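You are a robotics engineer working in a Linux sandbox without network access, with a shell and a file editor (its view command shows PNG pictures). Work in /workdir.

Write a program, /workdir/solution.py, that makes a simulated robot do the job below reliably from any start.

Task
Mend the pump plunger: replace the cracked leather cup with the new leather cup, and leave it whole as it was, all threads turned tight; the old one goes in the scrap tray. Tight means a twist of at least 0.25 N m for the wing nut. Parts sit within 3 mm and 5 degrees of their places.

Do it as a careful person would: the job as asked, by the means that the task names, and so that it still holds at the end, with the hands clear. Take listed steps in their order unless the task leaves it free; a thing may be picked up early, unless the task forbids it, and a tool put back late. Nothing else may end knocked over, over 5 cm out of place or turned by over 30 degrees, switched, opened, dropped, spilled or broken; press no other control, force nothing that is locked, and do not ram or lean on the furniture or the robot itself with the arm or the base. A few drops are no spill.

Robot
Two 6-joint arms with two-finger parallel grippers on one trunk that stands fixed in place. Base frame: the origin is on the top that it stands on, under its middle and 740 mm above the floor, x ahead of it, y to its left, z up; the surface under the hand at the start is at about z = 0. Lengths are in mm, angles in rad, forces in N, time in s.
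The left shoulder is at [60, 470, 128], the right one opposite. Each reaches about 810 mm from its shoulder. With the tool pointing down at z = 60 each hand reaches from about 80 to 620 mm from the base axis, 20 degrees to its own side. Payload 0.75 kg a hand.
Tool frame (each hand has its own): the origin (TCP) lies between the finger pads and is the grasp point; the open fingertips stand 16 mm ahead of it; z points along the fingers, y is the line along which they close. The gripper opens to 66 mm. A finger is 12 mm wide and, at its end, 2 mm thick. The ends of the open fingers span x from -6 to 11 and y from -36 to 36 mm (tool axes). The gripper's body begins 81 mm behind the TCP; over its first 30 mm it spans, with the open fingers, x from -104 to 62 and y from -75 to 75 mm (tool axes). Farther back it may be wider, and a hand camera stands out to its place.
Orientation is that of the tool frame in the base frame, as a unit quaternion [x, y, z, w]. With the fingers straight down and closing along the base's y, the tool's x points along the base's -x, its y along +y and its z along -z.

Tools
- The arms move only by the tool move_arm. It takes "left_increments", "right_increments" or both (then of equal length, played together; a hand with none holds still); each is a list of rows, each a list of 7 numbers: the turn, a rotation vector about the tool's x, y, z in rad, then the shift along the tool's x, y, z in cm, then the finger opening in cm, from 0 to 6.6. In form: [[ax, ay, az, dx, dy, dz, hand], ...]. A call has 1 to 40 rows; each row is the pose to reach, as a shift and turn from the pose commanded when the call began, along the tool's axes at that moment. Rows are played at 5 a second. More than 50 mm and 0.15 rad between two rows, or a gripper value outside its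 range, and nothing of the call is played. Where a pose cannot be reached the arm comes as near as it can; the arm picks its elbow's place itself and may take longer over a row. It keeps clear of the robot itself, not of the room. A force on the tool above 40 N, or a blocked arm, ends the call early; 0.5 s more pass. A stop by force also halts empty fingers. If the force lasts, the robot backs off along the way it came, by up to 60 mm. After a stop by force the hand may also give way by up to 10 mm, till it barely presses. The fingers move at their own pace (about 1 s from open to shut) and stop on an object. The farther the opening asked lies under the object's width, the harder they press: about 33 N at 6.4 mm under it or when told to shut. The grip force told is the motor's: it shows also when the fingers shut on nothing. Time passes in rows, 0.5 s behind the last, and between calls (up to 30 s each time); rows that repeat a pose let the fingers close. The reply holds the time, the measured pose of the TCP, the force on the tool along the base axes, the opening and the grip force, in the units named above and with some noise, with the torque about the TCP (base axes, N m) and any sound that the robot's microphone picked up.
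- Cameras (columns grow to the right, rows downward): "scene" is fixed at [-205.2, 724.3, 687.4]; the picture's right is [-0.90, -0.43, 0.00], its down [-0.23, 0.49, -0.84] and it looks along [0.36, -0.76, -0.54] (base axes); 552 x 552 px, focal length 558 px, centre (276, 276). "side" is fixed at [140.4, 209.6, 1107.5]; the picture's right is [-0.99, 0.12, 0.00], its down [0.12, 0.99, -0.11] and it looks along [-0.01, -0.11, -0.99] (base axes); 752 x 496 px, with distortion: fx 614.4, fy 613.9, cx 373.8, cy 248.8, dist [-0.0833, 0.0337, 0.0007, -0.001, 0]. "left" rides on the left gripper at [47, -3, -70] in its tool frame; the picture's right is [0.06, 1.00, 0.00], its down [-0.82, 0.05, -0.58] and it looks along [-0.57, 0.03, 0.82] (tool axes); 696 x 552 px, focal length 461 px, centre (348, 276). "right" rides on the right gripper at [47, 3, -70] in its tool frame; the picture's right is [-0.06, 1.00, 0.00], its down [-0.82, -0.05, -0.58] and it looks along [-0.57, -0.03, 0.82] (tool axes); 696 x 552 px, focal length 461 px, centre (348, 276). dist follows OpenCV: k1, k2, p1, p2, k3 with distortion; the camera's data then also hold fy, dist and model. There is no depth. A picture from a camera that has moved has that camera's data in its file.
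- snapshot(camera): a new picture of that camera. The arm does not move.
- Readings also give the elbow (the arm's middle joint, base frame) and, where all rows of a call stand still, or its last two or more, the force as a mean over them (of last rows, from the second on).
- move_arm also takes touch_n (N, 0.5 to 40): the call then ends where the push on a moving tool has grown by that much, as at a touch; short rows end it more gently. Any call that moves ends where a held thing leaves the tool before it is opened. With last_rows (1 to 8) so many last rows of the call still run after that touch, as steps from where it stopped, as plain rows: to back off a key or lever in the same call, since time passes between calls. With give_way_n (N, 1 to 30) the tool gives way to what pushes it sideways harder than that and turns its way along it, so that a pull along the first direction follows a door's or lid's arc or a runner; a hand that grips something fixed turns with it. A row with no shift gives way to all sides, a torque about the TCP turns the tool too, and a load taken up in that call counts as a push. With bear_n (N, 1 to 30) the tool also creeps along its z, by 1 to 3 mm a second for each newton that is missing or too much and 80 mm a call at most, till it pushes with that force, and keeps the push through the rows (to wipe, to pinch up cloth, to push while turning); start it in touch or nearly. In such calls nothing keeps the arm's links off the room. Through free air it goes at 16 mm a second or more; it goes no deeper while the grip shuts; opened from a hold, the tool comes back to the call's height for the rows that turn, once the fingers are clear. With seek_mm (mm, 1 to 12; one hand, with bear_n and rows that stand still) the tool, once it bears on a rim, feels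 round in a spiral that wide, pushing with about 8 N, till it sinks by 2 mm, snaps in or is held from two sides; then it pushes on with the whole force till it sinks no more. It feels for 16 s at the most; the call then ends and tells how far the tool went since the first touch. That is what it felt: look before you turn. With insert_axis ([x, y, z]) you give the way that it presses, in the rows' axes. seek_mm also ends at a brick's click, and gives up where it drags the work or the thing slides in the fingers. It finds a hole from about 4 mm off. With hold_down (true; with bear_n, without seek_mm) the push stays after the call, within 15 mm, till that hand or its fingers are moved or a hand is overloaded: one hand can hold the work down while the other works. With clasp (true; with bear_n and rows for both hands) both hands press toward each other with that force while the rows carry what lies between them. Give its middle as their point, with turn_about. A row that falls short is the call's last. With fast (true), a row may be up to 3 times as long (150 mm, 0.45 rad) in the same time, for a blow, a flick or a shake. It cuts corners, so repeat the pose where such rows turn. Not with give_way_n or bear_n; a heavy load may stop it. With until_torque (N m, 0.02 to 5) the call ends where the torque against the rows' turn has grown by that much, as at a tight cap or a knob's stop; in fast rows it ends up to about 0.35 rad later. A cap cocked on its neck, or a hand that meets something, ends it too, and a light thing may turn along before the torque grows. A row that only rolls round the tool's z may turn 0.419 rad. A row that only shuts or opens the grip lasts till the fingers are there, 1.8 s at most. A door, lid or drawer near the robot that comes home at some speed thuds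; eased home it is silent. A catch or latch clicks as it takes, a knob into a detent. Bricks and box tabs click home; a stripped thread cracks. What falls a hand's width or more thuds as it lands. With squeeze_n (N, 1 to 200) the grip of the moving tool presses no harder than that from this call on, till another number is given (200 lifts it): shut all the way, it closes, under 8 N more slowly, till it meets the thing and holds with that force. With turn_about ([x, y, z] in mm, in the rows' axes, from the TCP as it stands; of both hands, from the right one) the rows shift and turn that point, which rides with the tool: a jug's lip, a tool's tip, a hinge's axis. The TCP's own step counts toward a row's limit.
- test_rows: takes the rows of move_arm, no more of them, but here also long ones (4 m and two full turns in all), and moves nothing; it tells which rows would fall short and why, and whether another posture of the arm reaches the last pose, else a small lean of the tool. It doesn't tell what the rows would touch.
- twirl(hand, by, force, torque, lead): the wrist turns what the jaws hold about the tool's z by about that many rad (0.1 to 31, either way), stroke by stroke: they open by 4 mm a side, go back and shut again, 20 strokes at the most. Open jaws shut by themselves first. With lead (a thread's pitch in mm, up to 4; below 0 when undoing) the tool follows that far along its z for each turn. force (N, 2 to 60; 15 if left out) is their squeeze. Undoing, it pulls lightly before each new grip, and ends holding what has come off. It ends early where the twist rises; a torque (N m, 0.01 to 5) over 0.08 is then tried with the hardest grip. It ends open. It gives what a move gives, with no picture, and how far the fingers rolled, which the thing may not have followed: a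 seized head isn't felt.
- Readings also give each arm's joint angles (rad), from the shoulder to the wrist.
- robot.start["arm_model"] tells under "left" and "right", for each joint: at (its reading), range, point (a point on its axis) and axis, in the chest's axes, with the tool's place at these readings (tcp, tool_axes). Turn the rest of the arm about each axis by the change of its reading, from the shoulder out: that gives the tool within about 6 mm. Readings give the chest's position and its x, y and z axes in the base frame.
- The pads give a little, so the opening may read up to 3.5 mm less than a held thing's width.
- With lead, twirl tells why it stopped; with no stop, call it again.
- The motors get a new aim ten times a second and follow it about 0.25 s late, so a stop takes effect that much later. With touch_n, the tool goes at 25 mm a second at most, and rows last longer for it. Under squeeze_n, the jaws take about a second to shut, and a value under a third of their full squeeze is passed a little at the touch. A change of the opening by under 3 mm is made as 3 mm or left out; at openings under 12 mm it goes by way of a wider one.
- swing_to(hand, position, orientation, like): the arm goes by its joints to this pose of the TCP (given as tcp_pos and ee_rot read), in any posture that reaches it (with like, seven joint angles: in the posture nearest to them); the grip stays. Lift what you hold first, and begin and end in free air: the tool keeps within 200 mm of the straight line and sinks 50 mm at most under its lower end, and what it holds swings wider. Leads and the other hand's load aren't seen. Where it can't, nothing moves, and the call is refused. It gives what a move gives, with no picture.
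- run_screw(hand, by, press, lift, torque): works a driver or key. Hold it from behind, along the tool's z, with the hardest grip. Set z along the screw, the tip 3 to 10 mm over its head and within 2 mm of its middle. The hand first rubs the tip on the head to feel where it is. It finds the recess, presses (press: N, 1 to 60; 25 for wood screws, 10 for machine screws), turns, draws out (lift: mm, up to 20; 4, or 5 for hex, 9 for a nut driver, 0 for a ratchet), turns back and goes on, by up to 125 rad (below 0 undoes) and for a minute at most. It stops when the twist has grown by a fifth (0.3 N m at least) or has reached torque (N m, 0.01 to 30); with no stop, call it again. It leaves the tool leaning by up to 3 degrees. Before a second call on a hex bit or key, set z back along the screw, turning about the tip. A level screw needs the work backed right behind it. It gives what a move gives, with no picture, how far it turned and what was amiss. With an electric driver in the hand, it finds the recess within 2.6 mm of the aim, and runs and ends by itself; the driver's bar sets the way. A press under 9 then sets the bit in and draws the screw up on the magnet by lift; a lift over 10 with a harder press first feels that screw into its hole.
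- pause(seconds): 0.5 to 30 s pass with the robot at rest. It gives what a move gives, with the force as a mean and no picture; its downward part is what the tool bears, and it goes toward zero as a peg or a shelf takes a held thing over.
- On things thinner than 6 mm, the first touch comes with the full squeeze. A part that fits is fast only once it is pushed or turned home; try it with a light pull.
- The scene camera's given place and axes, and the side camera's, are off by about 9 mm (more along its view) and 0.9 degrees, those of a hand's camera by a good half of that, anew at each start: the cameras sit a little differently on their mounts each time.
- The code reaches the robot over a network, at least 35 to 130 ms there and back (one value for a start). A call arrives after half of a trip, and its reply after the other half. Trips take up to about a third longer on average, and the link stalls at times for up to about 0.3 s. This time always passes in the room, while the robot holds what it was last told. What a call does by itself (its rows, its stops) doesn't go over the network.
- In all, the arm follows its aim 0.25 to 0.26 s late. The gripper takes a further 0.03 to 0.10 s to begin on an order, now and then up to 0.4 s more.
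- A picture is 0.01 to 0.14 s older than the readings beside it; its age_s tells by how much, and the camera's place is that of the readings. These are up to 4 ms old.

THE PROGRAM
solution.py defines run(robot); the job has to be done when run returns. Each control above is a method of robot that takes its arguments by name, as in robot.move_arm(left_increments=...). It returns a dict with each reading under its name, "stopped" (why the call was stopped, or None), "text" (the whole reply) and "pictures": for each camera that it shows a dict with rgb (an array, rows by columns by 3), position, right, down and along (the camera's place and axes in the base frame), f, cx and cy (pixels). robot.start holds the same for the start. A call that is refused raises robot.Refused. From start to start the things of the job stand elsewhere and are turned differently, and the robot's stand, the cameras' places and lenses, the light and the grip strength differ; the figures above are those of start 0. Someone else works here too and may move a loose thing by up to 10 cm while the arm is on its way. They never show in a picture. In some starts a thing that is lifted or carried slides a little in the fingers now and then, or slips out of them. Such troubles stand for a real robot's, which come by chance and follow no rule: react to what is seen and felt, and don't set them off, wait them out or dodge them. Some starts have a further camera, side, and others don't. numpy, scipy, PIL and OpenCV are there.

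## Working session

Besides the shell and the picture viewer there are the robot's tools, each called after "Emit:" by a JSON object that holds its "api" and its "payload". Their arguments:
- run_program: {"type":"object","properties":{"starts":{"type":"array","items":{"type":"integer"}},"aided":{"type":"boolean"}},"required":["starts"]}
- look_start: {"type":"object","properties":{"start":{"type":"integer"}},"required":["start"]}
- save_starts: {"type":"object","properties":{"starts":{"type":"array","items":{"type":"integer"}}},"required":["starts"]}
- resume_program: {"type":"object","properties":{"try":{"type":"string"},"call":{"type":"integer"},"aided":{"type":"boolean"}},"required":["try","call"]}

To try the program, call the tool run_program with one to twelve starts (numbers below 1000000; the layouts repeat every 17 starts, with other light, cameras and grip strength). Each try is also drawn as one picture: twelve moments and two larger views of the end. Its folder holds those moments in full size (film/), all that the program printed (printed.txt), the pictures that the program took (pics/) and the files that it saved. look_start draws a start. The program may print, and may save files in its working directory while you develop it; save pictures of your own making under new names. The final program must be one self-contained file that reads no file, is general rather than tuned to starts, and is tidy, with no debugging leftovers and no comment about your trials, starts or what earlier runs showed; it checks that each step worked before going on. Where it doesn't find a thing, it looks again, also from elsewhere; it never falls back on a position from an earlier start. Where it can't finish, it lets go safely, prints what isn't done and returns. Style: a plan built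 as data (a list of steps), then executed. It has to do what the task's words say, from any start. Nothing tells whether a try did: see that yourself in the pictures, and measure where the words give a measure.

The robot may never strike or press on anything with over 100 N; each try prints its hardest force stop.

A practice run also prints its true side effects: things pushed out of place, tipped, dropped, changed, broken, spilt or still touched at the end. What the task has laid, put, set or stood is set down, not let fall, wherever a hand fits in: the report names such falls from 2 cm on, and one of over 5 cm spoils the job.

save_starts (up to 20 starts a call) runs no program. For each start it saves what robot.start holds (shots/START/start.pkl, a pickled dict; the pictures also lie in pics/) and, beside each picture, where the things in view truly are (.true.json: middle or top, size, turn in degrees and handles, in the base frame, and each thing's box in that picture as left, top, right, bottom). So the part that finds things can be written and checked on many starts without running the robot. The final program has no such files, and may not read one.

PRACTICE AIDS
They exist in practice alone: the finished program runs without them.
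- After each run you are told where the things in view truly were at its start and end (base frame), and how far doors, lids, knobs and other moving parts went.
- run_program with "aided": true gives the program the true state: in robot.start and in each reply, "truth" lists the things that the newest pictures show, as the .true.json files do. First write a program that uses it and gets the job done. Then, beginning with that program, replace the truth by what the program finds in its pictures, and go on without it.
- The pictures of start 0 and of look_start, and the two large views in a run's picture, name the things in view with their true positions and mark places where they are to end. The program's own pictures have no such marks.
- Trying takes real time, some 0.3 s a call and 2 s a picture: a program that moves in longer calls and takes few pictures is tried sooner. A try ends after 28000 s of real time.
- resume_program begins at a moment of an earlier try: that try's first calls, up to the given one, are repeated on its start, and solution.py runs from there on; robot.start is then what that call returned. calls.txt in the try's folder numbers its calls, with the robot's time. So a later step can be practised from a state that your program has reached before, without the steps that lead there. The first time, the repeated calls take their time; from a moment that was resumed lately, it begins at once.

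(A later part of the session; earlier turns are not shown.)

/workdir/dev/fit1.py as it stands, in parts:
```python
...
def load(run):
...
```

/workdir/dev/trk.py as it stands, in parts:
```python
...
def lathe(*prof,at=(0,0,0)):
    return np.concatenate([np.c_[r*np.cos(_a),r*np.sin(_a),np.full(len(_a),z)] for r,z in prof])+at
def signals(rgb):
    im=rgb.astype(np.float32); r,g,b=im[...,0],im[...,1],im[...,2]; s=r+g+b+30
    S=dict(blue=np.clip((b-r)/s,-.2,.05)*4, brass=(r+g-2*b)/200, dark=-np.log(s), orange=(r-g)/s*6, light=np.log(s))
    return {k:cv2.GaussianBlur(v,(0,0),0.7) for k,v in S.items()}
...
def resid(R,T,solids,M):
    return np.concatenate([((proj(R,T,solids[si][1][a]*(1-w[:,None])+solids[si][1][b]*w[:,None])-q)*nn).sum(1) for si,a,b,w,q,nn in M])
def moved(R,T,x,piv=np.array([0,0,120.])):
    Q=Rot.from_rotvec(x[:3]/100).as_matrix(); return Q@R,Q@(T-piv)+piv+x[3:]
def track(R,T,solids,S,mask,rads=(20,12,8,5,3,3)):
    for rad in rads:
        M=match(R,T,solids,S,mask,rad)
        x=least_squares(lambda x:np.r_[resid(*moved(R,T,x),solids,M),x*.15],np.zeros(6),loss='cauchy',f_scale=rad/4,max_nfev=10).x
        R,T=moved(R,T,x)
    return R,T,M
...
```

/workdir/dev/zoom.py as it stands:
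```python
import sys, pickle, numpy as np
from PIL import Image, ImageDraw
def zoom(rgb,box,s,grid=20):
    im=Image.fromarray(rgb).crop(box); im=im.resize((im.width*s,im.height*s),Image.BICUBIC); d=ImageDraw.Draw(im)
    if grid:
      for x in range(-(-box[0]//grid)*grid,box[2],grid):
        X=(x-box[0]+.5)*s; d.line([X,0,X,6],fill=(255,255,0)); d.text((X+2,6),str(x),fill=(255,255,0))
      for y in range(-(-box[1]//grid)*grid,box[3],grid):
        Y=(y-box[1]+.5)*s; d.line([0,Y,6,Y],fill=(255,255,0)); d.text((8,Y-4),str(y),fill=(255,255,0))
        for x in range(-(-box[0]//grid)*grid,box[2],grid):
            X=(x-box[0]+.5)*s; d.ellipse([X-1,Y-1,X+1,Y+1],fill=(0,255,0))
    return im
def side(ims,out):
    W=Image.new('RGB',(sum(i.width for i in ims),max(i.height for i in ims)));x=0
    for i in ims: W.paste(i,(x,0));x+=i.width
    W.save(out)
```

View /workdir/v/a.png

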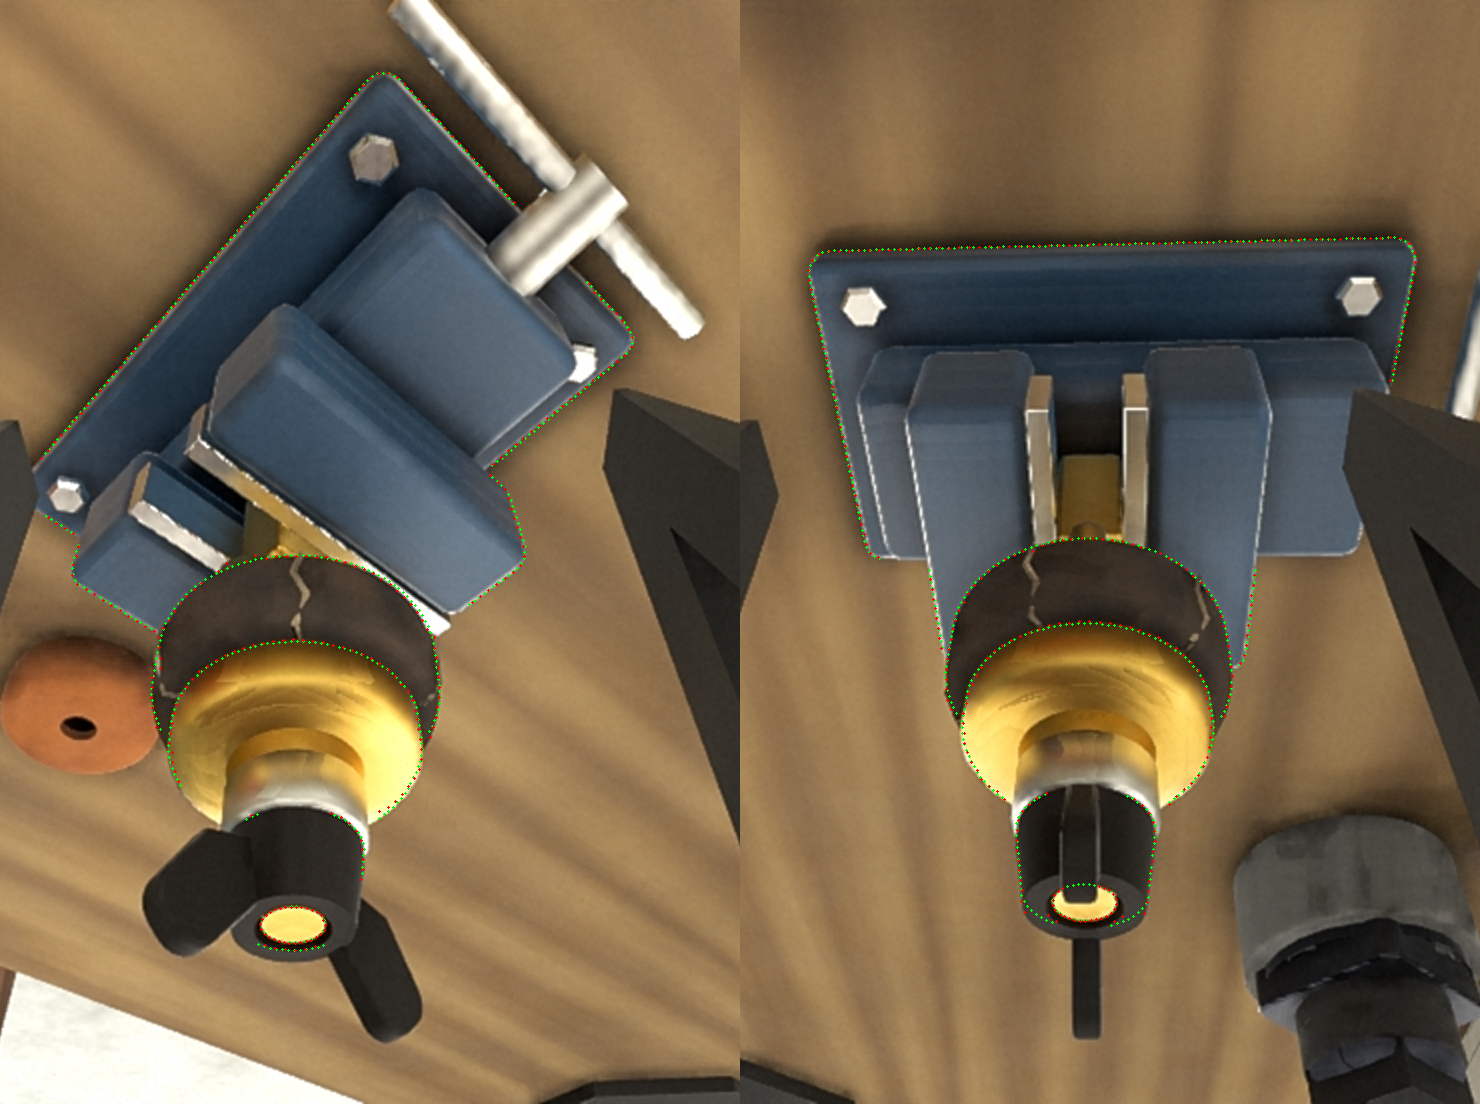

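```bash
cd /workdir/dev; cat > fit2.py <<'E'
from fit1 import *
import fit1
L=load('../runs/003_start8')+load('../runs/003_start0')
p,ps=pickle.load(open('fit1.pkl','rb'))
for e,q in zip(L[:29]+L[36:65],ps): e['R'],e['T']=q
for i in range(29,36): L[i]['R'],L[i]['T']=L[27]['R'],L[27]['T']; L[36+i]['R'],L[36+i]['T']=L[63]['R'],L[63]['T']
p.update(nut_z=165,nut_r=10.2,bh=8,br=3,cup_r0=29,cup_z0=104,pl_r=24,hole=6,n_r0=29,n_r2=28.9,n_z2=11,n_r3=25,nut_r0=12)
def model(p,e):
    g=type('o',(),p); s=fit1.model(p)
    s[7]=('cup',lathe((29,104),(g.cup_r2,g.cup_z2),(g.cup_r3,122)),'dark')
    s[8]=('plate',lathe((g.pl_r,g.pl_z0),(g.pl_r,g.pl_z),(g.pl_r2,g.pl_z2)),'brass')
    s[10]=('hub',lathe((g.nut_r0,150),(g.nut_r,g.nut_z)),'dark')
    return [('new',lathe((29,0),(g.n_r2,g.n_z2),(g.n_r3,18),at=e['cup']),'orange'),('hole',lathe((g.hole,18),at=e['cup']),'dark')]+s
keys=list(p)
for it in range(8):
    rad=[8,5,4,3,3,2,2,2][it]
    HH=np.zeros((len(keys),)*2); bb=np.zeros(len(keys)); tot=[]
    for k0,e in enumerate(L):
        if k0%36==0: sol=model(p,e); sols=[model({**p,k:p[k]+.01},e) for k in keys]
        S=signals(e['pic']['rgb'])
        e['R'],e['T'],M=track(e['R'],e['T'],sol,S,e['mask'],(rad*1.5,rad,rad) if it else (25,15,8,5))
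        r=resid(e['R'],e['T'],sol,M); w=1/np.sqrt(1+(r/(rad/4))**2); tot+=list(abs(r)); e['M']=M
        Jp=np.array([(resid(*moved(e['R'],e['T'],np.eye(6)[k]*.01),sol,M)-r)/.01 for k in range(6)]).T*w[:,None]
        e['cov']=np.sqrt(np.diag(np.linalg.inv(Jp.T@Jp)))
        Js=np.array([(resid(e['R'],e['T'],s,M)-r)/.01 for s in sols]).T*w[:,None]
        Js-=Jp@np.linalg.lstsq(Jp,Js,rcond=None)[0]; HH+=Js.T@Js; bb+=Js.T@(r*w)
    dx=-np.linalg.solve(HH+np.eye(len(keys))*3,bb)
    for k,d in zip(keys,dx): p[k]+=d
print(it,np.median(tot),np.mean(np.array(tot)<1))
print({k:round(float(v),1) for k,v in p.items()})
pickle.dump((p,[{k:v for k,v in e.items() if k not in('pic','M','mask')} for e in L]),open('fit2.pkl','wb'))
for e in L:
    print(e['tag'],np.array(e['read'][e['side']+'_joint angles'])[[0,1,3,4,5,6]],'rot',e['G']@Rot.from_matrix(e['R']@e['R0'].T).as_rotvec(degrees=True),'pos',e['G']@(e['T']-e['T0']))
E
time python3 fit2.py
```

```text
7 0.33073720096056813 0.8983277591973244
{'b0': -75.8, 'b1': 86.1, 'bw': 50.9, 'bh': 10.9, 'br': 4.8, 'c0': -60.5, 'c1': 75.6, 'cw': 28.4, 'ch': 42.0, 'cr': 5.6, 'j0': 13.9, 'j1': 40.6, 'k0': -40.3, 'jw': 40.3, 'jz0': 41.0, 'jz1': 73.7, 'jr': 4.7, 'cup_r2': 29.0, 'cup_z2': 115.9, 'cup_r3': 25.1, 'pl_z': 129.9, 'pl_z0': 123.2, 'pl_r2': 22.8, 'pl_z2': 131.8, 'nut_r': 9.7, 'nut_z': 164.8, 'st_r': 5.2, 'st_z': 163.9, 'cup_r0': 29.0, 'cup_z0': 104.0, 'pl_r': 23.9, 'hole': 5.9, 'n_r0': 29.0, 'n_r2': 29.8, 'n_z2': 12.8, 'n_r3': 24.9, 'nut_r0': 12.0}
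 [ 1.25  0.12  1.33 -0.01  1.71  1.24] rot [2.2  1.84 2.15] pos [-11.1    1.78  10.17]
 [ 1.16  0.16  1.34 -0.01  1.62  1.15] rot [2.27 1.46 2.02] pos [-10.9    1.54   9.82]
 [1.09 0.21 1.38 0.   1.56 1.09] rot [2.47 1.31 1.82] pos [-9.95  1.57  9.19]
 [1.2  0.15 1.48 0.   1.54 1.19] rot [2.29 1.76 1.66] pos [-10.09   2.37   9.46]
 [1.28 0.11 1.63 0.   1.4  1.28] rot [2.1  1.85 1.31] pos [-10.76   2.78   9.45]
 [1.28 0.09 1.52 0.   1.54 1.28] rot [2.1  1.88 1.66] pos [-10.98   2.29   9.45]
 [ 1.15 -0.02  1.49  0.    1.67  0.36] rot [2.38 1.42 2.1 ] pos [-9.22 -4.14  7.53]
 [1.11 0.08 1.43 0.01 1.62 0.33] rot [2.41 1.28 1.96] pos [-9.16 -4.05  7.34]
 [1.09 0.21 1.38 0.   1.55 0.3 ] rot [2.48 1.37 1.67] pos [-8.28 -3.73  6.87]
 [1.11 0.07 1.59 0.   1.5  0.33] rot [2.33 1.44 1.54] pos [-9.16 -2.72  6.89]
 [ 1.16 -0.05  1.83 -0.01  1.36  0.38] rot [2.17 1.61 1.37] pos [-9.55 -2.55  7.19]
 [ 1.17 -0.07  1.71 -0.    1.51  0.38] rot [2.17 1.69 1.6 ] pos [-9.11 -2.58  7.58]
 [ 1.   -0.01  1.46  0.01  1.68 -0.58] rot [2.59 1.02 2.18] pos [-3.37 -7.29  5.75]
 [ 1.04  0.11  1.42  0.01  1.62 -0.53] rot [2.58 1.18 1.9 ] pos [-3.75 -7.22  5.92]
 [ 1.09  0.2   1.37 -0.01  1.56 -0.48] rot [2.51 1.16 1.67] pos [-4.21 -6.44  4.99]
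 [ 1.03  0.09  1.56 -0.01  1.5  -0.54] rot [2.51 1.11 1.7 ] pos [-4.08 -6.65  5.21]
 [ 0.97 -0.03  1.8   0.01  1.37 -0.6 ] rot [2.59 0.9  1.43] pos [-4.45 -6.49  4.87]
 [ 0.96 -0.05  1.69  0.01  1.51 -0.6 ] rot [2.62 0.94 1.73] pos [-4.24 -6.48  5.41]
 [ 0.92  0.14  1.25 -0.    1.73 -1.44] rot [2.8  0.88 2.33] pos [ 2.99 -5.76  5.04]
 [ 1.02  0.18  1.32 -0.    1.63 -1.34] rot [2.81 1.16 2.11] pos [ 2.36 -6.08  4.71]
 [ 1.09  0.21  1.38 -0.    1.55 -1.27] rot [2.79 1.32 1.85] pos [ 1.39 -5.43  4.27]
 [ 0.97  0.18  1.44 -0.    1.54 -1.38] rot [2.78 0.99 1.75] pos [ 1.81 -5.26  4.81]
 [ 0.88  0.16  1.56  0.01  1.43 -1.48] rot [2.73 0.64 1.5 ] pos [ 1.64 -5.28  4.82]
 [ 0.88  0.15  1.44  0.    1.56 -1.47] rot [2.78 0.67 1.81] pos [ 1.85 -5.47  4.68]
 [ 1.09  0.18  1.4  -0.01  1.55 -1.27] rot [2.69 1.26 1.9 ] pos [ 1.34 -5.68  4.62]
roll [ 1.09  0.21  1.38 -0.01  1.55 -0.48] rot [2.51 1.18 1.71] pos [-4.41 -6.63  5.22]
roll [1.09 0.21 1.37 0.01 1.56 0.3 ] rot [2.51 1.35 1.72] pos [-8.1  -3.74  6.61]
roll [1.09 0.21 1.38 0.   1.55 1.09] rot [2.47 1.31 1.81] pos [-9.9   1.41  9.3 ]
roll [1.09 0.21 1.38 0.   1.55 1.87] rot [2.42 1.39 1.73] pos [-6.89  6.52 10.13]
 [1.09 0.21 1.39 0.   1.55 1.09] rot [2.46 1.29 1.8 ] pos [-10.25   1.52   9.47]
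back [ 1.08  0.21  1.37 -0.    1.56  1.08] rot [2.46 1.31 1.82] pos [-10.     1.36   9.34]
back [1.09 0.2  1.4  0.01 1.55 1.09] rot [2.47 1.31 1.75] pos [-10.18   1.84   9.53]
back [1.09 0.21 1.37 0.   1.56 1.09] rot [2.46 1.29 1.8 ] pos [-10.12   1.54   9.46]
back [1.08 0.18 1.4  0.   1.55 1.08] rot [2.47 1.28 1.78] pos [-10.02   1.24   9.22]
back [ 1.09  0.21  1.37 -0.    1.56  1.09] rot [2.46 1.34 1.85] pos [-9.98  1.51  8.98]
back [1.09 0.21 1.4  0.01 1.55 1.08] rot [2.47 1.29 1.77] pos [-10.17   1.62   9.38]
 [ 1.45  0.27  1.1  -0.01  1.77  1.45] rot [-0.73  2.63 -1.6 ] pos [3.6  3.62 5.12]
 [1.35 0.28 1.19 0.   1.68 1.36] rot [-0.89  2.68 -1.27] pos [3.95 2.86 4.53]
 [1.29 0.3  1.24 0.   1.6  1.29] rot [-0.98  2.78 -1.02] pos [4.76 1.96 3.86]
 [1.4  0.28 1.31 0.   1.56 1.39] rot [-0.78  2.81 -1.06] pos [4.38 2.07 4.39]
 [ 1.49  0.26  1.43 -0.    1.46  1.48] rot [-0.73  2.95 -1.03] pos [4.46 2.28 4.46]
 [ 1.48  0.24  1.32 -0.    1.59  1.48] rot [-0.72  2.89 -1.24] pos [4.54 2.91 4.78]
 [1.38 0.09 1.33 0.01 1.7  0.6 ] rot [-0.54  2.88 -1.36] pos [3.41 1.51 3.11]
 [1.32 0.19 1.31 0.01 1.64 0.54] rot [-0.67  2.92 -1.18] pos [3.6  1.   3.09]
 [1.29 0.3  1.24 0.   1.6  0.5 ] rot [-0.68  2.96 -1.06] pos [3.89 0.31 2.69]
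 [ 1.35  0.17  1.45 -0.    1.53  0.56] rot [-0.56  2.98 -0.9 ] pos [3.34 0.28 2.79]
 [ 1.4   0.06  1.69 -0.    1.39  0.62] rot [-0.32  3.05 -0.57] pos [ 3.13 -0.87  3.21]
 [ 1.4   0.04  1.58 -0.    1.52  0.62] rot [-0.48  2.99 -0.85] pos [3.   0.23 3.07]
 [ 1.23  0.06  1.37  0.01  1.7  -0.34] rot [-0.5   2.7  -1.26] pos [1.41 1.44 1.63]
 [ 1.26  0.2   1.31  0.01  1.64 -0.31] rot [-0.39  2.78 -1.11] pos [1.94 0.59 1.86]
 [ 1.29  0.3   1.23  0.    1.61 -0.28] rot [-0.3   2.85 -1.07] pos [2.19 0.12 1.69]
 [ 1.26  0.15  1.48 -0.    1.52 -0.31] rot [-0.28  2.79 -0.85] pos [ 1.35 -0.35  1.53]
 [ 1.23  0.04  1.72 -0.    1.39 -0.34] rot [-0.14  2.74 -0.57] pos [ 0.66 -1.65  1.24]
 [ 1.22  0.01  1.62  0.    1.51 -0.35] rot [-0.34  2.76 -0.78] pos [ 0.69 -0.65  1.2 ]
 [ 1.14  0.19  1.19  0.01  1.74 -1.22] rot [-0.54  2.36 -1.4 ] pos [0.88 2.19 0.04]
 [ 1.23  0.25  1.21 -0.    1.67 -1.13] rot [ 7.94 -3.67 -5.63] pos [-16.01 -28.18   4.05]
 [ 1.29  0.3   1.25 -0.    1.6  -1.07] rot [-0.    2.54 -0.96] pos [0.51 0.79 0.51]
 [ 1.19  0.25  1.35 -0.    1.56 -1.16] rot [-0.28  2.46 -1.03] pos [ 0.04  0.36 -0.21]
 [ 1.1   0.18  1.53  0.    1.42 -1.25] rot [-0.34  2.13 -0.7 ] pos [-0.91 -0.47 -0.38]
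 [ 1.1   0.17  1.41  0.    1.56 -1.25] rot [-0.43  2.3  -1.08] pos [-0.26  0.19 -0.54]
 [ 1.29  0.29  1.23 -0.    1.61 -1.07] rot [-0.06  2.46 -1.03] pos [0.68 0.73 0.57]
roll [ 1.29  0.3   1.24 -0.01  1.6  -0.28] rot [-0.29  2.8  -1.12] pos [2.05 0.08 1.76]
roll [1.29 0.3  1.24 0.   1.6  0.51] rot [-0.67  2.95 -1.06] pos [4.09 0.48 2.6 ]
roll [1.29 0.3  1.24 0.   1.59 1.28] rot [-0.97  2.79 -1.01] pos [4.7  1.89 3.65]
roll [ 1.29  0.3   1.25 -0.    1.6   2.08] rot [-1.13  2.43 -1.1 ] pos [4.09 3.79 2.91]
 [1.29 0.3  1.25 0.   1.59 1.29] rot [-0.97  2.81 -1.  ] pos [4.65 1.93 3.72]
back [1.29 0.3  1.24 0.   1.6  1.28] rot [-0.98  2.76 -1.02] pos [4.55 1.81 3.65]
back [1.29 0.3  1.25 0.   1.59 1.29] rot [-0.98  2.8  -1.06] pos [4.78 1.96 3.86]
back [ 1.28  0.27  1.26 -0.    1.59  1.28] rot [-0.98  2.78 -1.02] pos [4.67 1.9  3.6 ]
back [1.29 0.33 1.23 0.   1.6  1.29] rot [-0.98  2.78 -0.94] pos [4.77 1.78 3.99]
back [1.29 0.3  1.23 0.   1.61 1.29] rot [-0.97  2.77 -1.07] pos [4.9  2.16 3.83]
back [1.29 0.3  1.26 0.   1.59 1.28] rot [-1.    2.79 -0.95] pos [4.7  1.86 3.85]
real	0m33.685s
user	0m57.047s
sys	0m0.920s
```

```bash
cd /workdir/dev; cat > kin.py <<'E'
import pickle, numpy as np
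from scipy.spatial.transform import Rotation as Rot
from scipy.optimize import least_squares
np.set_printoptions(precision=2, suppress=True, linewidth=200)
J=[0,1,3,4,5,6]
class Kin:
    def __init__(s,start,side):
        m=start['arm_model'][side]; o=np.array(start['chest position'])
        s.at=np.array(m['at'])[J]; s.pt=np.array(m['point'])[J]+o; s.ax=np.array(m['axis'])[J]; s.ax/=np.linalg.norm(s.ax,axis=1)[:,None]
        s.p=np.array(m['tcp'])+o; s.R=Rot.from_matrix(np.array(m['tool_axes']).T).as_matrix()
    def fk(s,q):
        R=np.eye(3);t=np.zeros(3);P=[];A=[]
        for a,p,d in zip(s.ax,s.pt,q-s.at):
            P.append(R@p+t);A.append(R@a)
            Q=Rot.from_rotvec(a*d).as_matrix(); t=R@(p-Q@p)+t; R=R@Q
        return R@s.R,R@s.p+t,np.array(P),np.array(A)
E
cat > fit3.py <<'E'
from kin import *
p,L=pickle.load(open('fit2.pkl','rb'))
for run,LL in (('003_start8',L[:36]),('003_start0',L[36:])):
    st=pickle.load(open(f'../runs/{run}/log.pkl','rb'))['start']; side=LL[0]['side']; K=Kin(st,side)
    rows=[]
    for e in LL:
        q=np.array(e['read'][side+'_joint angles'])[J]; R,t,P,A=K.fk(q)
        Rr=Rot.from_quat(e['read'][side+'_ee_rot']).as_matrix(); tr=np.array(e['read'][side+'_tcp_pos'])
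        Rc=e['G']@e['R0']; Tc=e['G']@e['T0']+e['c']
        rot=e['G']@Rot.from_matrix(e['R']@e['R0'].T).as_rotvec(); pos=e['G']@(e['T']-e['T0'])
        Jq=np.r_[A.T*300,np.cross(A,Tc-P).T]*np.pi/180
        Jc=np.block([[Rr*300*np.pi/180,np.zeros((3,3))],[np.zeros((3,3)),Rr]])
        com=[(P[1]+P[2])/2,P[3],t-R[:,2]*110-R[:,0]*15]; m=[0.8,0.9,0.9]
        tau=np.array([sum(A[j]@np.cross(c-P[j],[0,0,-9.8*mm]) for c,mm,first in zip(com,m,(1,2,5)) if j<=first)/1000 for j in range(6)])
        Jv=np.zeros((6,2)); Jv[3,0]=Jv[4,1]=1
        rows.append((np.r_[rot*300,pos],Jq,Jc,tau,Jv,np.linalg.norm(t-tr),Rr.T@(Tc-tr)))
    print(run,'fk err',max(r[5] for r in rows),'cam in tool',rows[0][6],'tau',rows[0][3],rows[10][3])
    y=np.concatenate([r[0] for r in rows])
    for name,fn,sd in [('off+cam',lambda r:np.c_[r[1],r[2],r[4]],[2]*6+[.5]*3+[4]*3+[.3]*2),
                    ('off+cam+sag',lambda r:np.c_[r[1],r[2],r[4],r[1][:,1:]*r[3][1:]],[2]*6+[.5]*3+[4]*3+[.3]*2+[1]*5)]:
        A=np.concatenate([fn(r) for r in rows]); sd=np.array(sd)
        x=least_squares(lambda x:np.r_[(A@x-y)/.3,x/sd],np.zeros(len(sd)),loss='soft_l1').x
        e=(A@x-y).reshape(-1,6)
        print(name,x,'\n  mad',np.median(abs(e),0)*1.48*[57.3/300,57.3/300,57.3/300,1,1,1])
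E
python3 fit3.py
```

```text
003_start8 fk err 0.9150849142238101 cam in tool [ 47.04   2.25 -70.57] tau [ 0.    6.44  4.41  0.13  0.03 -0.  ] [ 0.    5.38  4.45  0.05  0.13 -0.  ]
off+cam [-0.63 -0.3  -0.24  2.38 -1.07 -2.31  0.1   0.01 -0.15  7.25  2.52 -4.39 -3.02 -1.77] 
  mad [0.05 0.09 0.05 0.32 0.3  0.55]
off+cam+sag [-0.62  0.05  1.01  2.39 -1.1  -2.31  0.11  0.   -0.15  7.22  2.55 -4.47 -3.16 -2.23 -0.04 -0.3  -0.03  0.58 -0.04] 
  mad [0.04 0.09 0.05 0.31 0.31 0.55]
003_start0 fk err 0.9040481412371772 cam in tool [ 47.64  -1.88 -69.67] tau [0.   7.27 4.34 0.13 0.03 0.  ] [ 0.    6.11  4.45  0.08  0.11 -0.  ]
off+cam [-0.9  -0.27 -0.75  2.48  1.12 -1.9   0.42  0.35 -0.01 -2.35 -0.92  4.    1.39  0.31] 
  mad [0.07 0.05 0.07 0.25 0.39 0.44]
off+cam+sag [-0.85 -0.69 -0.93  2.47  1.21 -1.84  0.44  0.32  0.   -2.42 -0.95  4.66  1.85  0.04  0.05  0.04  0.31 -0.1   0.01] 
  mad [0.07 0.04 0.07 0.24 0.29 0.41]
```

```bash
cd /workdir; cat > dev/base2.py <<'E'
import numpy as np, time, pickle
from scipy.spatial.transform import Rotation as Rot
np.set_printoptions(precision=2, suppress=True, linewidth=200)
J=[0,1,3,4,5,6]
OUT=open('out.txt','w')
def log(*a): print(*a,file=OUT,flush=True)
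def rv(w): return Rot.from_rotvec(w).as_matrix()
def lg(R): return Rot.from_matrix(R).as_rotvec()
def down_R(yaw):
    c,s=np.cos(yaw),np.sin(yaw)
    return np.array([[c,s,0],[s,-c,0],[0,0,-1.]])
class Arm:
    def __init__(s,robot,side):
        start=robot.start; s.robot=robot; s.side=side
        m=start['arm_model'][side]; o=np.array(start['chest position'])
        s.at=np.array(m['at'])[J]; s.pt=np.array(m['point'])[J]+o; s.ax=np.array(m['axis'])[J]; s.ax/=np.linalg.norm(s.ax,axis=1)[:,None]
        s.p0=np.array(m['tcp'])+o; s.R0=Rot.from_matrix(np.array(m['tool_axes']).T).as_matrix()
        s.take(start); s.qc=s.q.copy(); s.grip=s.r[side+'_opening']
    def fk(s,q):
        R=np.eye(3);t=np.zeros(3);P=[];A=[]
        for a,p,d in zip(s.ax,s.pt,q-s.at):
            P.append(R@p+t);A.append(R@a)
            Q=rv(a*d); t=R@(p-Q@p)+t; R=R@Q
        return R@s.R0,R@s.p0+t,np.array(P),np.array(A)
    def ik(s,R,p,q):
        q=q.copy()
        for i in range(30):
            R1,p1,P,A=s.fk(q); e=np.r_[lg(R@R1.T),p-p1]; d=np.linalg.solve(np.r_[A.T,np.cross(A,p1-P).T],e)
            q+=d*min(1,.3/max(abs(d).max(),1e-9))
            if abs(d).max()<1e-7: break
        return q
    def take(s,r):
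        s.r=r; s.p=np.array(r[s.side+'_tcp_pos'],float); s.R=Rot.from_quat(r[s.side+'_ee_rot']).as_matrix()
        q=np.array(r[s.side+'_joint angles'])[J]; R1,p1,P,A=s.fk(q)
        Jm=np.r_[A.T/.0006,np.cross(A,p1-P).T/.08,np.eye(6)/.0006]; e=np.r_[lg(s.R@R1.T)/.0006,(s.p-p1)/.08,np.zeros(6)]
        s.q=q+np.linalg.lstsq(Jm,e,rcond=None)[0]
        return r
    def play(s,qs,grip=None,**kw):
        if grip is not None: s.grip=grip
        R0,p0=s.fk(s.qc)[:2]; rows=[]
        for q in qs:
            R,p=s.fk(q)[:2]; rows.append([float(x) for x in (*lg(R0.T@R),*(R0.T@(p-p0)/10),s.grip/10)])
        r=s.take(s.robot.move_arm(**{s.side+'_increments':rows},**kw)); s.qc=np.array(qs[-1]) if not r['stopped'] else s.q.copy()
        return r
    def go(s,p,R,grip=None,step=25.,turn=.12,hold=0,**kw):
        R0,p0=s.fk(s.qc)[:2]; w=lg(R0.T@R); p=np.array(p,float)
        n=int(max(1,np.ceil(np.linalg.norm(p-p0)/step),np.ceil(np.linalg.norm(w)/turn))); qs=[]; q=s.qc
        for k in range(1,n+1): q=s.ik(R0@rv(w*k/n),p0+(p-p0)*k/n,q); qs.append(q)
        return s.play(qs+[q]*hold,grip,**kw)
LOG=[]
def snap(robot,arm,tag=''):
    r=robot.snapshot(camera=arm.side); p=r['pictures'][arm.side]
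    LOG.append(dict(tag=tag,side=arm.side,pic=p,read={k:v for k,v in arm.r.items() if k not in('pictures','text','arm_model')},truth=r.get('truth')))
    return p
def save(robot):
    pickle.dump(dict(log=LOG,start=robot.start),open('log.pkl','wb'))
E
cat > dev/e3.py <<'E'
def run(robot):
    th={t['name']:t for t in robot.start['truth']}
    c=np.array(th['wing nut']['centre'])
    side='left' if c[1]>0 else 'right'; sg=1 if side=='left' else -1
    O=Arm(robot,'right' if sg>0 else 'left'); A=Arm(robot,side)
    O.go([300,-430*sg,325],O.R)
    A.go([c[0],c[1],230],down_R(np.pi)); q0=A.qc.copy()
    def show(t): log(t,'cmd',np.degrees(A.qc-q0),'q',np.degrees(A.q-q0),'lag',np.degrees(A.qc-A.q))
    show('go')
    sgn=np.array([1,1,-1,1,1,1])
    for k in [1,2,3,4,5,6,6,6,5,4,3,2,1,0,-1,-2,-3,-3,-2,-1,0,1,2]:
        A.play([q0+np.radians(.15*k)*sgn]); show('step')
    for rep in range(2):
      for a0,n in ((1.,10),(.7,14),(.7,6)):
        s=(-1)**rep
        A.play([q0+s*np.radians(1.5)*sgn]*2); show('off')
        A.play([q0+np.radians(a0)*sgn*(-1)**k*(1-k/n) for k in range(n+1)]); show('dither')
    for rep in range(2):
      for n in (1,3,8):
        s=(-1)**rep
        A.play([q0+s*np.radians(1.5)*sgn]*2)
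        A.play([q0+s*np.radians(1.5)*sgn*(1-k/n) for k in range(1,n+1)]); show('ramp%d'%n)
    for k in range(3):
        A.take(robot.pause(seconds=3)); show('pause')
E
cat dev/base2.py dev/e3.py > solution.py
```

```text
(no output)
```

Emit:
{"api": "run_program", "payload": {"starts": [0,8], "aided": true}}

```text
start 0: the program ran to its end; ended at 69 s after 52 calls; force stops 0; side effects: none; picture: runs/004_start0/film.png
truly, at the start (base frame, mm): new leather cup middle [84.0, 110.0, 9.0], turned 133.0 degrees; follower plate middle [184.0, 42.0, 130.0], turned 135.0 degrees; spacer collar middle [184.0, 42.0, 144.0], turned 135.0 degrees; wing nut middle [184.0, 42.0, 163.0], turned 135.0 degrees; cracked leather cup middle [184.0, 42.0, 113.0], turned 135.0 degrees; scrap top [294.0, -137.0, 4.0], turned 121.0 degrees; scrap tray middle [294.0, -137.0, 14.0], turned 121.0 degrees; pump grease tin middle [240.0, -325.0, 35.0], turned 155.0 degrees; pipe paste tin middle [71.0, -212.0, 25.0], turned 155.0 degrees
truly, at the end (base frame, mm): new leather cup middle [84.0, 110.0, 9.0], turned 133.0 degrees; follower plate middle [184.0, 42.0, 130.0], turned 135.0 degrees; spacer collar middle [184.0, 42.0, 144.0], turned 135.0 degrees; wing nut middle [184.0, 42.0, 163.0], turned 135.0 degrees; cracked leather cup middle [184.0, 42.0, 113.0], turned 135.0 degrees; scrap top [294.0, -137.0, 4.0], turned 121.0 degrees; scrap tray middle [294.0, -137.0, 14.0], turned 121.0 degrees; pump grease tin middle [240.0, -325.0, 35.0], turned 155.0 degrees; pipe paste tin middle [71.0, -212.0, 25.0], turned 155.0 degrees; leaflet middle [-187.0, -62.0, 133.0], turned 138.0 degrees

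start 8: the program ran to its end; ended at 73 s after 52 calls; force stops 0; side effects: none; picture: runs/004_start8/film.png
truly, at the start (base frame, mm): new leather cup middle [341.0, 15.0, 9.0], turned 102.0 degrees; follower plate middle [255.0, -99.0, 130.0], turned 135.0 degrees; spacer collar middle [255.0, -99.0, 144.0], turned 135.0 degrees; wing nut middle [255.0, -99.0, 163.0], turned 135.0 degrees; cracked leather cup middle [255.0, -99.0, 113.0], turned 135.0 degrees; scrap top [440.0, -185.0, 4.0], turned 151.0 degrees; pump grease tin middle [311.0, -467.0, 35.0], turned 155.0 degrees; pipe paste tin middle [141.0, -354.0, 25.0], turned 155.0 degrees; scrap tray middle [440.0, -185.0, 14.0], turned 151.0 degrees
truly, at the end (base frame, mm): new leather cup middle [341.0, 15.0, 9.0], turned 102.0 degrees; follower plate middle [255.0, -99.0, 130.0], turned 135.0 degrees; spacer collar middle [255.0, -99.0, 144.0], turned 135.0 degrees; wing nut middle [255.0, -99.0, 163.0], turned 135.0 degrees; cracked leather cup middle [255.0, -99.0, 113.0], turned 135.0 degrees; scrap top [440.0, -185.0, 4.0], turned 151.0 degrees; scrap tray middle [440.0, -185.0, 14.0], turned 151.0 degrees; pipe paste tin middle [141.0, -354.0, 25.0], turned 155.0 degrees; leaflet middle [-119.0, -141.0, 133.0], turned 135.0 degrees; pump grease tin middle [311.0, -467.0, 35.0], turned 155.0 degrees
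```

```bash
cd /workdir; sed -e 's/cmd \[\([^ ]* *[^ ]*\) .*\] q /\1 q /' runs/004_start0/out.txt; echo; sed -e 's/cmd .* lag/lag/' runs/004_start8/out.txt
```

```text
go 0. 0. q [ 0.28 -0.26 -0.53 -0.26  0.24  0.01] lag [-0.28  0.26  0.53  0.26 -0.24 -0.01]
step  0.15 q [ 0.29 -0.26 -0.33 -0.28  0.06  0.27] lag [-0.14  0.41  0.18  0.43  0.09 -0.12]
step  0.3 q [ 0.45 -0.25 -0.34 -0.07  0.07  0.42] lag [-0.15  0.55  0.04  0.37  0.23 -0.12]
step  0.45 q [ 0.55  0.21 -0.32 -0.02  0.46  0.53] lag [-0.1   0.24 -0.13  0.47 -0.01 -0.08]
step  0.6 q [ 0.74  0.21 -0.31 -0.02  0.46  0.77] lag [-0.14  0.39 -0.29  0.62  0.14 -0.17]
step  0.75 q [ 0.77  0.51 -0.55  0.2   0.82  0.91] lag [-0.02  0.24 -0.2   0.55 -0.07 -0.16]
step  0.9 q [ 1.06  0.5  -0.57  0.26  0.83  1.09] lag [-0.16  0.4  -0.33  0.64  0.07 -0.19]
step  0.9 q [ 1.07  0.52 -0.61  0.26  0.85  1.1 ] lag [-0.17  0.38 -0.29  0.64  0.05 -0.2 ]
step  0.9 q [ 1.08  0.53 -0.62  0.26  0.84  1.1 ] lag [-0.18  0.37 -0.28  0.64  0.06 -0.2 ]
step  0.75 q [ 1.07  0.59 -0.64  0.26  0.83  1.09] lag [-0.32  0.16 -0.11  0.49 -0.08 -0.34]
step  0.6 q [ 0.86  0.58 -0.65  0.25  0.83  1.01] lag [-0.26  0.02  0.05  0.35 -0.23 -0.41]
step  0.45 q [ 0.78  0.58 -0.62  0.19  0.52  0.91] lag [-0.33 -0.13  0.17  0.26 -0.07 -0.46]
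step  0.3 q [ 0.6   0.59 -0.63  0.18  0.52  0.77] lag [-0.3  -0.29  0.33  0.12 -0.22 -0.47]
step  0.15 q [ 0.48  0.62 -0.45  0.05  0.23  0.67] lag [-0.33 -0.47  0.3   0.1  -0.08 -0.52]
step 0. 0. q [ 0.24  0.61 -0.37 -0.08  0.15  0.31] lag [-0.24 -0.61  0.37  0.08 -0.15 -0.31]
step -0.15 -0.15 q [ 0.06  0.61 -0.35 -0.14  0.15  0.13] lag [-0.21 -0.76  0.5  -0.01 -0.3  -0.28]
step -0.3 -0.3 q [-0.16  0.55  0.06 -0.32 -0.27 -0.13] lag [-0.14 -0.85  0.24  0.02 -0.03 -0.17]
step -0.45 -0.45 q [-0.22  0.55  0.06 -0.51 -0.28 -0.28] lag [-0.23 -1.    0.39  0.06 -0.17 -0.17]
step -0.45 -0.45 q [-0.22  0.53  0.07 -0.51 -0.27 -0.28] lag [-0.23 -0.98  0.38  0.06 -0.18 -0.17]
step -0.3 -0.3 q [-0.22  0.5   0.12 -0.51 -0.36 -0.28] lag [-0.08 -0.8   0.18  0.21  0.06 -0.02]
step -0.15 -0.15 q [-0.22  0.47  0.16 -0.46 -0.33 -0.28] lag [ 0.07 -0.62 -0.01  0.31  0.18  0.13]
step 0. 0. q [-0.01  0.47  0.17 -0.44 -0.34 -0.09] lag [ 0.01 -0.47 -0.17  0.44  0.34  0.09]
step  0.15 q [ 0.13  0.47  0.12 -0.35  0.24  0.04] lag [ 0.02 -0.32 -0.27  0.5  -0.09  0.11]
step  0.3 q [ 0.27  0.47  0.1  -0.28  0.24  0.24] lag [ 0.03 -0.17 -0.4   0.58  0.06  0.06]
off  1.5 q [ 1.57  0.96 -0.87  0.94  1.25  1.53] lag [-0.07  0.54 -0.63  0.56  0.25 -0.03]
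dither 0. 0. q [ 0.16  0.58  0.48 -0.27 -0.41  0.18] lag [-0.16 -0.58 -0.48  0.27  0.41 -0.18]
off  1.5 q [ 1.6   0.91 -0.65  1.    1.12  1.61] lag [-0.1   0.59 -0.85  0.5   0.38 -0.11]
dither 0. 0. q [ 0.19  0.73  0.5  -0.51 -0.55  0.07] lag [-0.19 -0.73 -0.5   0.51  0.55 -0.07]
off  1.5 q [ 1.7   1.18 -1.06  0.94  1.32  1.6 ] lag [-0.2   0.32 -0.44  0.56  0.18 -0.1 ]
dither 0. 0. q [ 0.1   0.92 -0.19 -0.24 -0.19  0.29] lag [-0.1  -0.92  0.19  0.24  0.19 -0.29]
off -1.5 -1.5 q [-1.41 -0.4   1.01 -1.65 -1.42 -1.47] lag [-0.09 -1.1   0.49  0.15 -0.08 -0.03]
dither 0. 0. q [ 0.19  0.09  0.23 -0.35 -0.28  0.07] lag [-0.19 -0.09 -0.23  0.35  0.28 -0.07]
off -1.5 -1.5 q [-1.2  -0.62  1.36 -1.64 -1.59 -0.91] lag [-0.3  -0.88  0.14  0.14  0.09 -0.59]
dither 0. 0. q [ 0.21 -0.16  0.33 -0.4  -0.18  0.08] lag [-0.21  0.16 -0.33  0.4   0.18 -0.08]
off -1.5 -1.5 q [-1.35 -0.22  0.77 -1.73 -1.17 -1.25] lag [-0.15 -1.28  0.73  0.23 -0.33 -0.25]
dither 0. 0. q [ 0.04 -0.07  0.16 -0.36 -0.11 -0.  ] lag [-0.04  0.07 -0.16  0.36  0.11  0.  ]
ramp1 0. 0. q [ 0.26  1.01 -0.34 -0.22  0.13  0.23] lag [-0.26 -1.01  0.34  0.22 -0.13 -0.23]
ramp3 0. 0. q [ 0.14  1.03 -0.27 -0.01 -0.03  0.33] lag [-0.14 -1.03  0.27  0.01  0.03 -0.33]
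ramp8 0. 0. q [ 0.17  1.02 -0.44 -0.17  0.12  0.25] lag [-0.17 -1.02  0.44  0.17 -0.12 -0.25]
ramp1 0. 0. q [-0.05 -0.43  0.74 -0.42 -0.59 -0.19] lag [ 0.05  0.43 -0.74  0.42  0.59  0.19]
ramp3 0. 0. q [-0.05 -0.27  0.27 -0.54  0.06 -0.11] lag [ 0.05  0.27 -0.27  0.54 -0.06  0.11]
ramp8 0. 0. q [ 0.1  -0.28  0.46 -0.72 -0.16  0.01] lag [-0.1   0.28 -0.46  0.72  0.16 -0.01]
pause 0. 0. q [ 0.1  -0.25  0.37 -0.57 -0.16 -0.04] lag [-0.1   0.25 -0.37  0.57  0.16  0.04]
pause 0. 0. q [ 0.12 -0.25  0.35 -0.57 -0.17 -0.03] lag [-0.12  0.25 -0.35  0.57  0.17  0.03]
pause 0. 0. q [ 0.11 -0.18  0.25 -0.52 -0.12 -0.03] lag [-0.11  0.18 -0.25  0.52  0.12  0.03]

go lag [ 0.04 -0.06 -0.8   0.22 -0.27  0.09]
step lag [ 0.09 -0.13 -0.53  0.71  0.18 -0.01]
step lag [-0.04 -0.03 -0.52  0.9   0.17 -0.11]
step lag [-0.05 -0.01 -0.59  0.92 -0.07 -0.24]
step lag [-0.21 -0.03 -0.67  1.    0.04 -0.39]
step lag [-0.05  0.04 -0.78  0.94  0.17 -0.36]
step lag [-0.01 -0.03 -0.76  0.92  0.35 -0.1 ]
step lag [-0.01 -0.04 -0.72  0.92  0.34 -0.1 ]
step lag [-0.02 -0.05 -0.69  0.92  0.34 -0.1 ]
step lag [-0.19 -0.21 -0.53  0.8   0.16 -0.09]
step lag [-0.34 -0.38 -0.34  0.65 -0.04 -0.09]
step lag [-0.38 -0.53 -0.14  0.55 -0.22 -0.13]
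step lag [-0.33 -0.69  0.04  0.41 -0.36 -0.1 ]
step lag [-0.5  -0.82 -0.1   0.62 -0.04 -0.19]
step lag [-0.51 -0.96 -0.    0.47 -0.2  -0.15]
step lag [-0.37 -1.11  0.19  0.32 -0.35 -0.13]
step lag [-0.48 -1.23  0.17  0.54 -0.36 -0.14]
step lag [-0.32 -1.36  0.28  0.39 -0.46 -0.04]
step lag [-0.31 -1.34  0.28  0.37 -0.43 -0.04]
step lag [-0.15 -1.16  0.11  0.52 -0.28  0.11]
step lag [-0.17 -1.03 -0.03  0.67 -0.12  0.09]
step lag [-0.16 -0.85 -0.19  0.81  0.    0.  ]
step lag [-0.03 -0.69 -0.36  0.71  0.13  0.14]
step lag [-0.02 -0.55 -0.49  0.77  0.26  0.13]
off lag [-0.27  0.21 -1.2   0.97  0.68 -0.23]
dither lag [-0.16 -1.02 -0.09  0.7  -0.4  -0.08]
off lag [-0.27 -0.06 -0.46  0.85 -0.29 -0.1 ]
dither lag [-0.06 -1.15  0.02  0.62 -0.32  0.11]
off lag [-0.05 -0.03 -0.72  1.06  0.22  0.02]
dither lag [-0.21 -1.22 -0.03  0.77 -0.01 -0.16]
off lag [-0.57 -1.54  0.27  0.68 -0.11 -0.58]
dither lag [-0.4  -0.36 -0.23  0.68 -0.11 -0.2 ]
off lag [-0.24 -1.35  0.19  0.34 -0.31 -0.05]
dither lag [-0.32 -0.26 -0.33  0.76 -0.12 -0.11]
off lag [-0.28 -1.31  0.03  0.38 -0.21 -0.19]
dither lag [-0.4  -0.2  -0.54  0.75 -0.   -0.26]
ramp1 lag [-0.31 -1.36  0.47  0.56 -0.65 -0.16]
ramp3 lag [-0.32 -1.51  0.55  0.63 -0.6   0.01]
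ramp8 lag [-0.54 -1.67  0.68  0.46 -0.66 -0.28]
ramp1 lag [-0.26 -0.05 -0.71  0.87  0.32 -0.13]
ramp3 lag [-0.09  0.03 -0.74  0.74  0.31 -0.17]
ramp8 lag [-0.02 -0.   -0.58  0.64 -0.01 -0.05]
pause lag [-0.02 -0.03 -0.53  0.57 -0.01  0.01]
pause lag [-0.02 -0.1  -0.44  0.57 -0.07  0.01]
pause lag [-0.01 -0.1  -0.43  0.55 -0.04  0.01]
```

```bash
cd /workdir; python3 -c "
import sys; sys.path.insert(0,'dev')
from zoom import *
L=[e for e in pickle.load(open('runs/003_start8/log.pkl','rb'))['log'] if e['tag']=='grip']
print([e['read']['right_opening'] for e in L])
ims=[zoom((255*(L[i]['pic']['rgb']/255)**.55).astype('uint8'),(0,0,696,552),1,grid=40) for i in (5,0,1,2,3,4)]
W=Image.new('RGB',(696*2,552*3))
for j,im in enumerate(ims): W.paste(im,(696*(j%2),552*(j//2)))
W.save('v/a.png')
"
```

```text
[49.9, 34.9, 24.0, 12.0, 0.0, 65.5]
```

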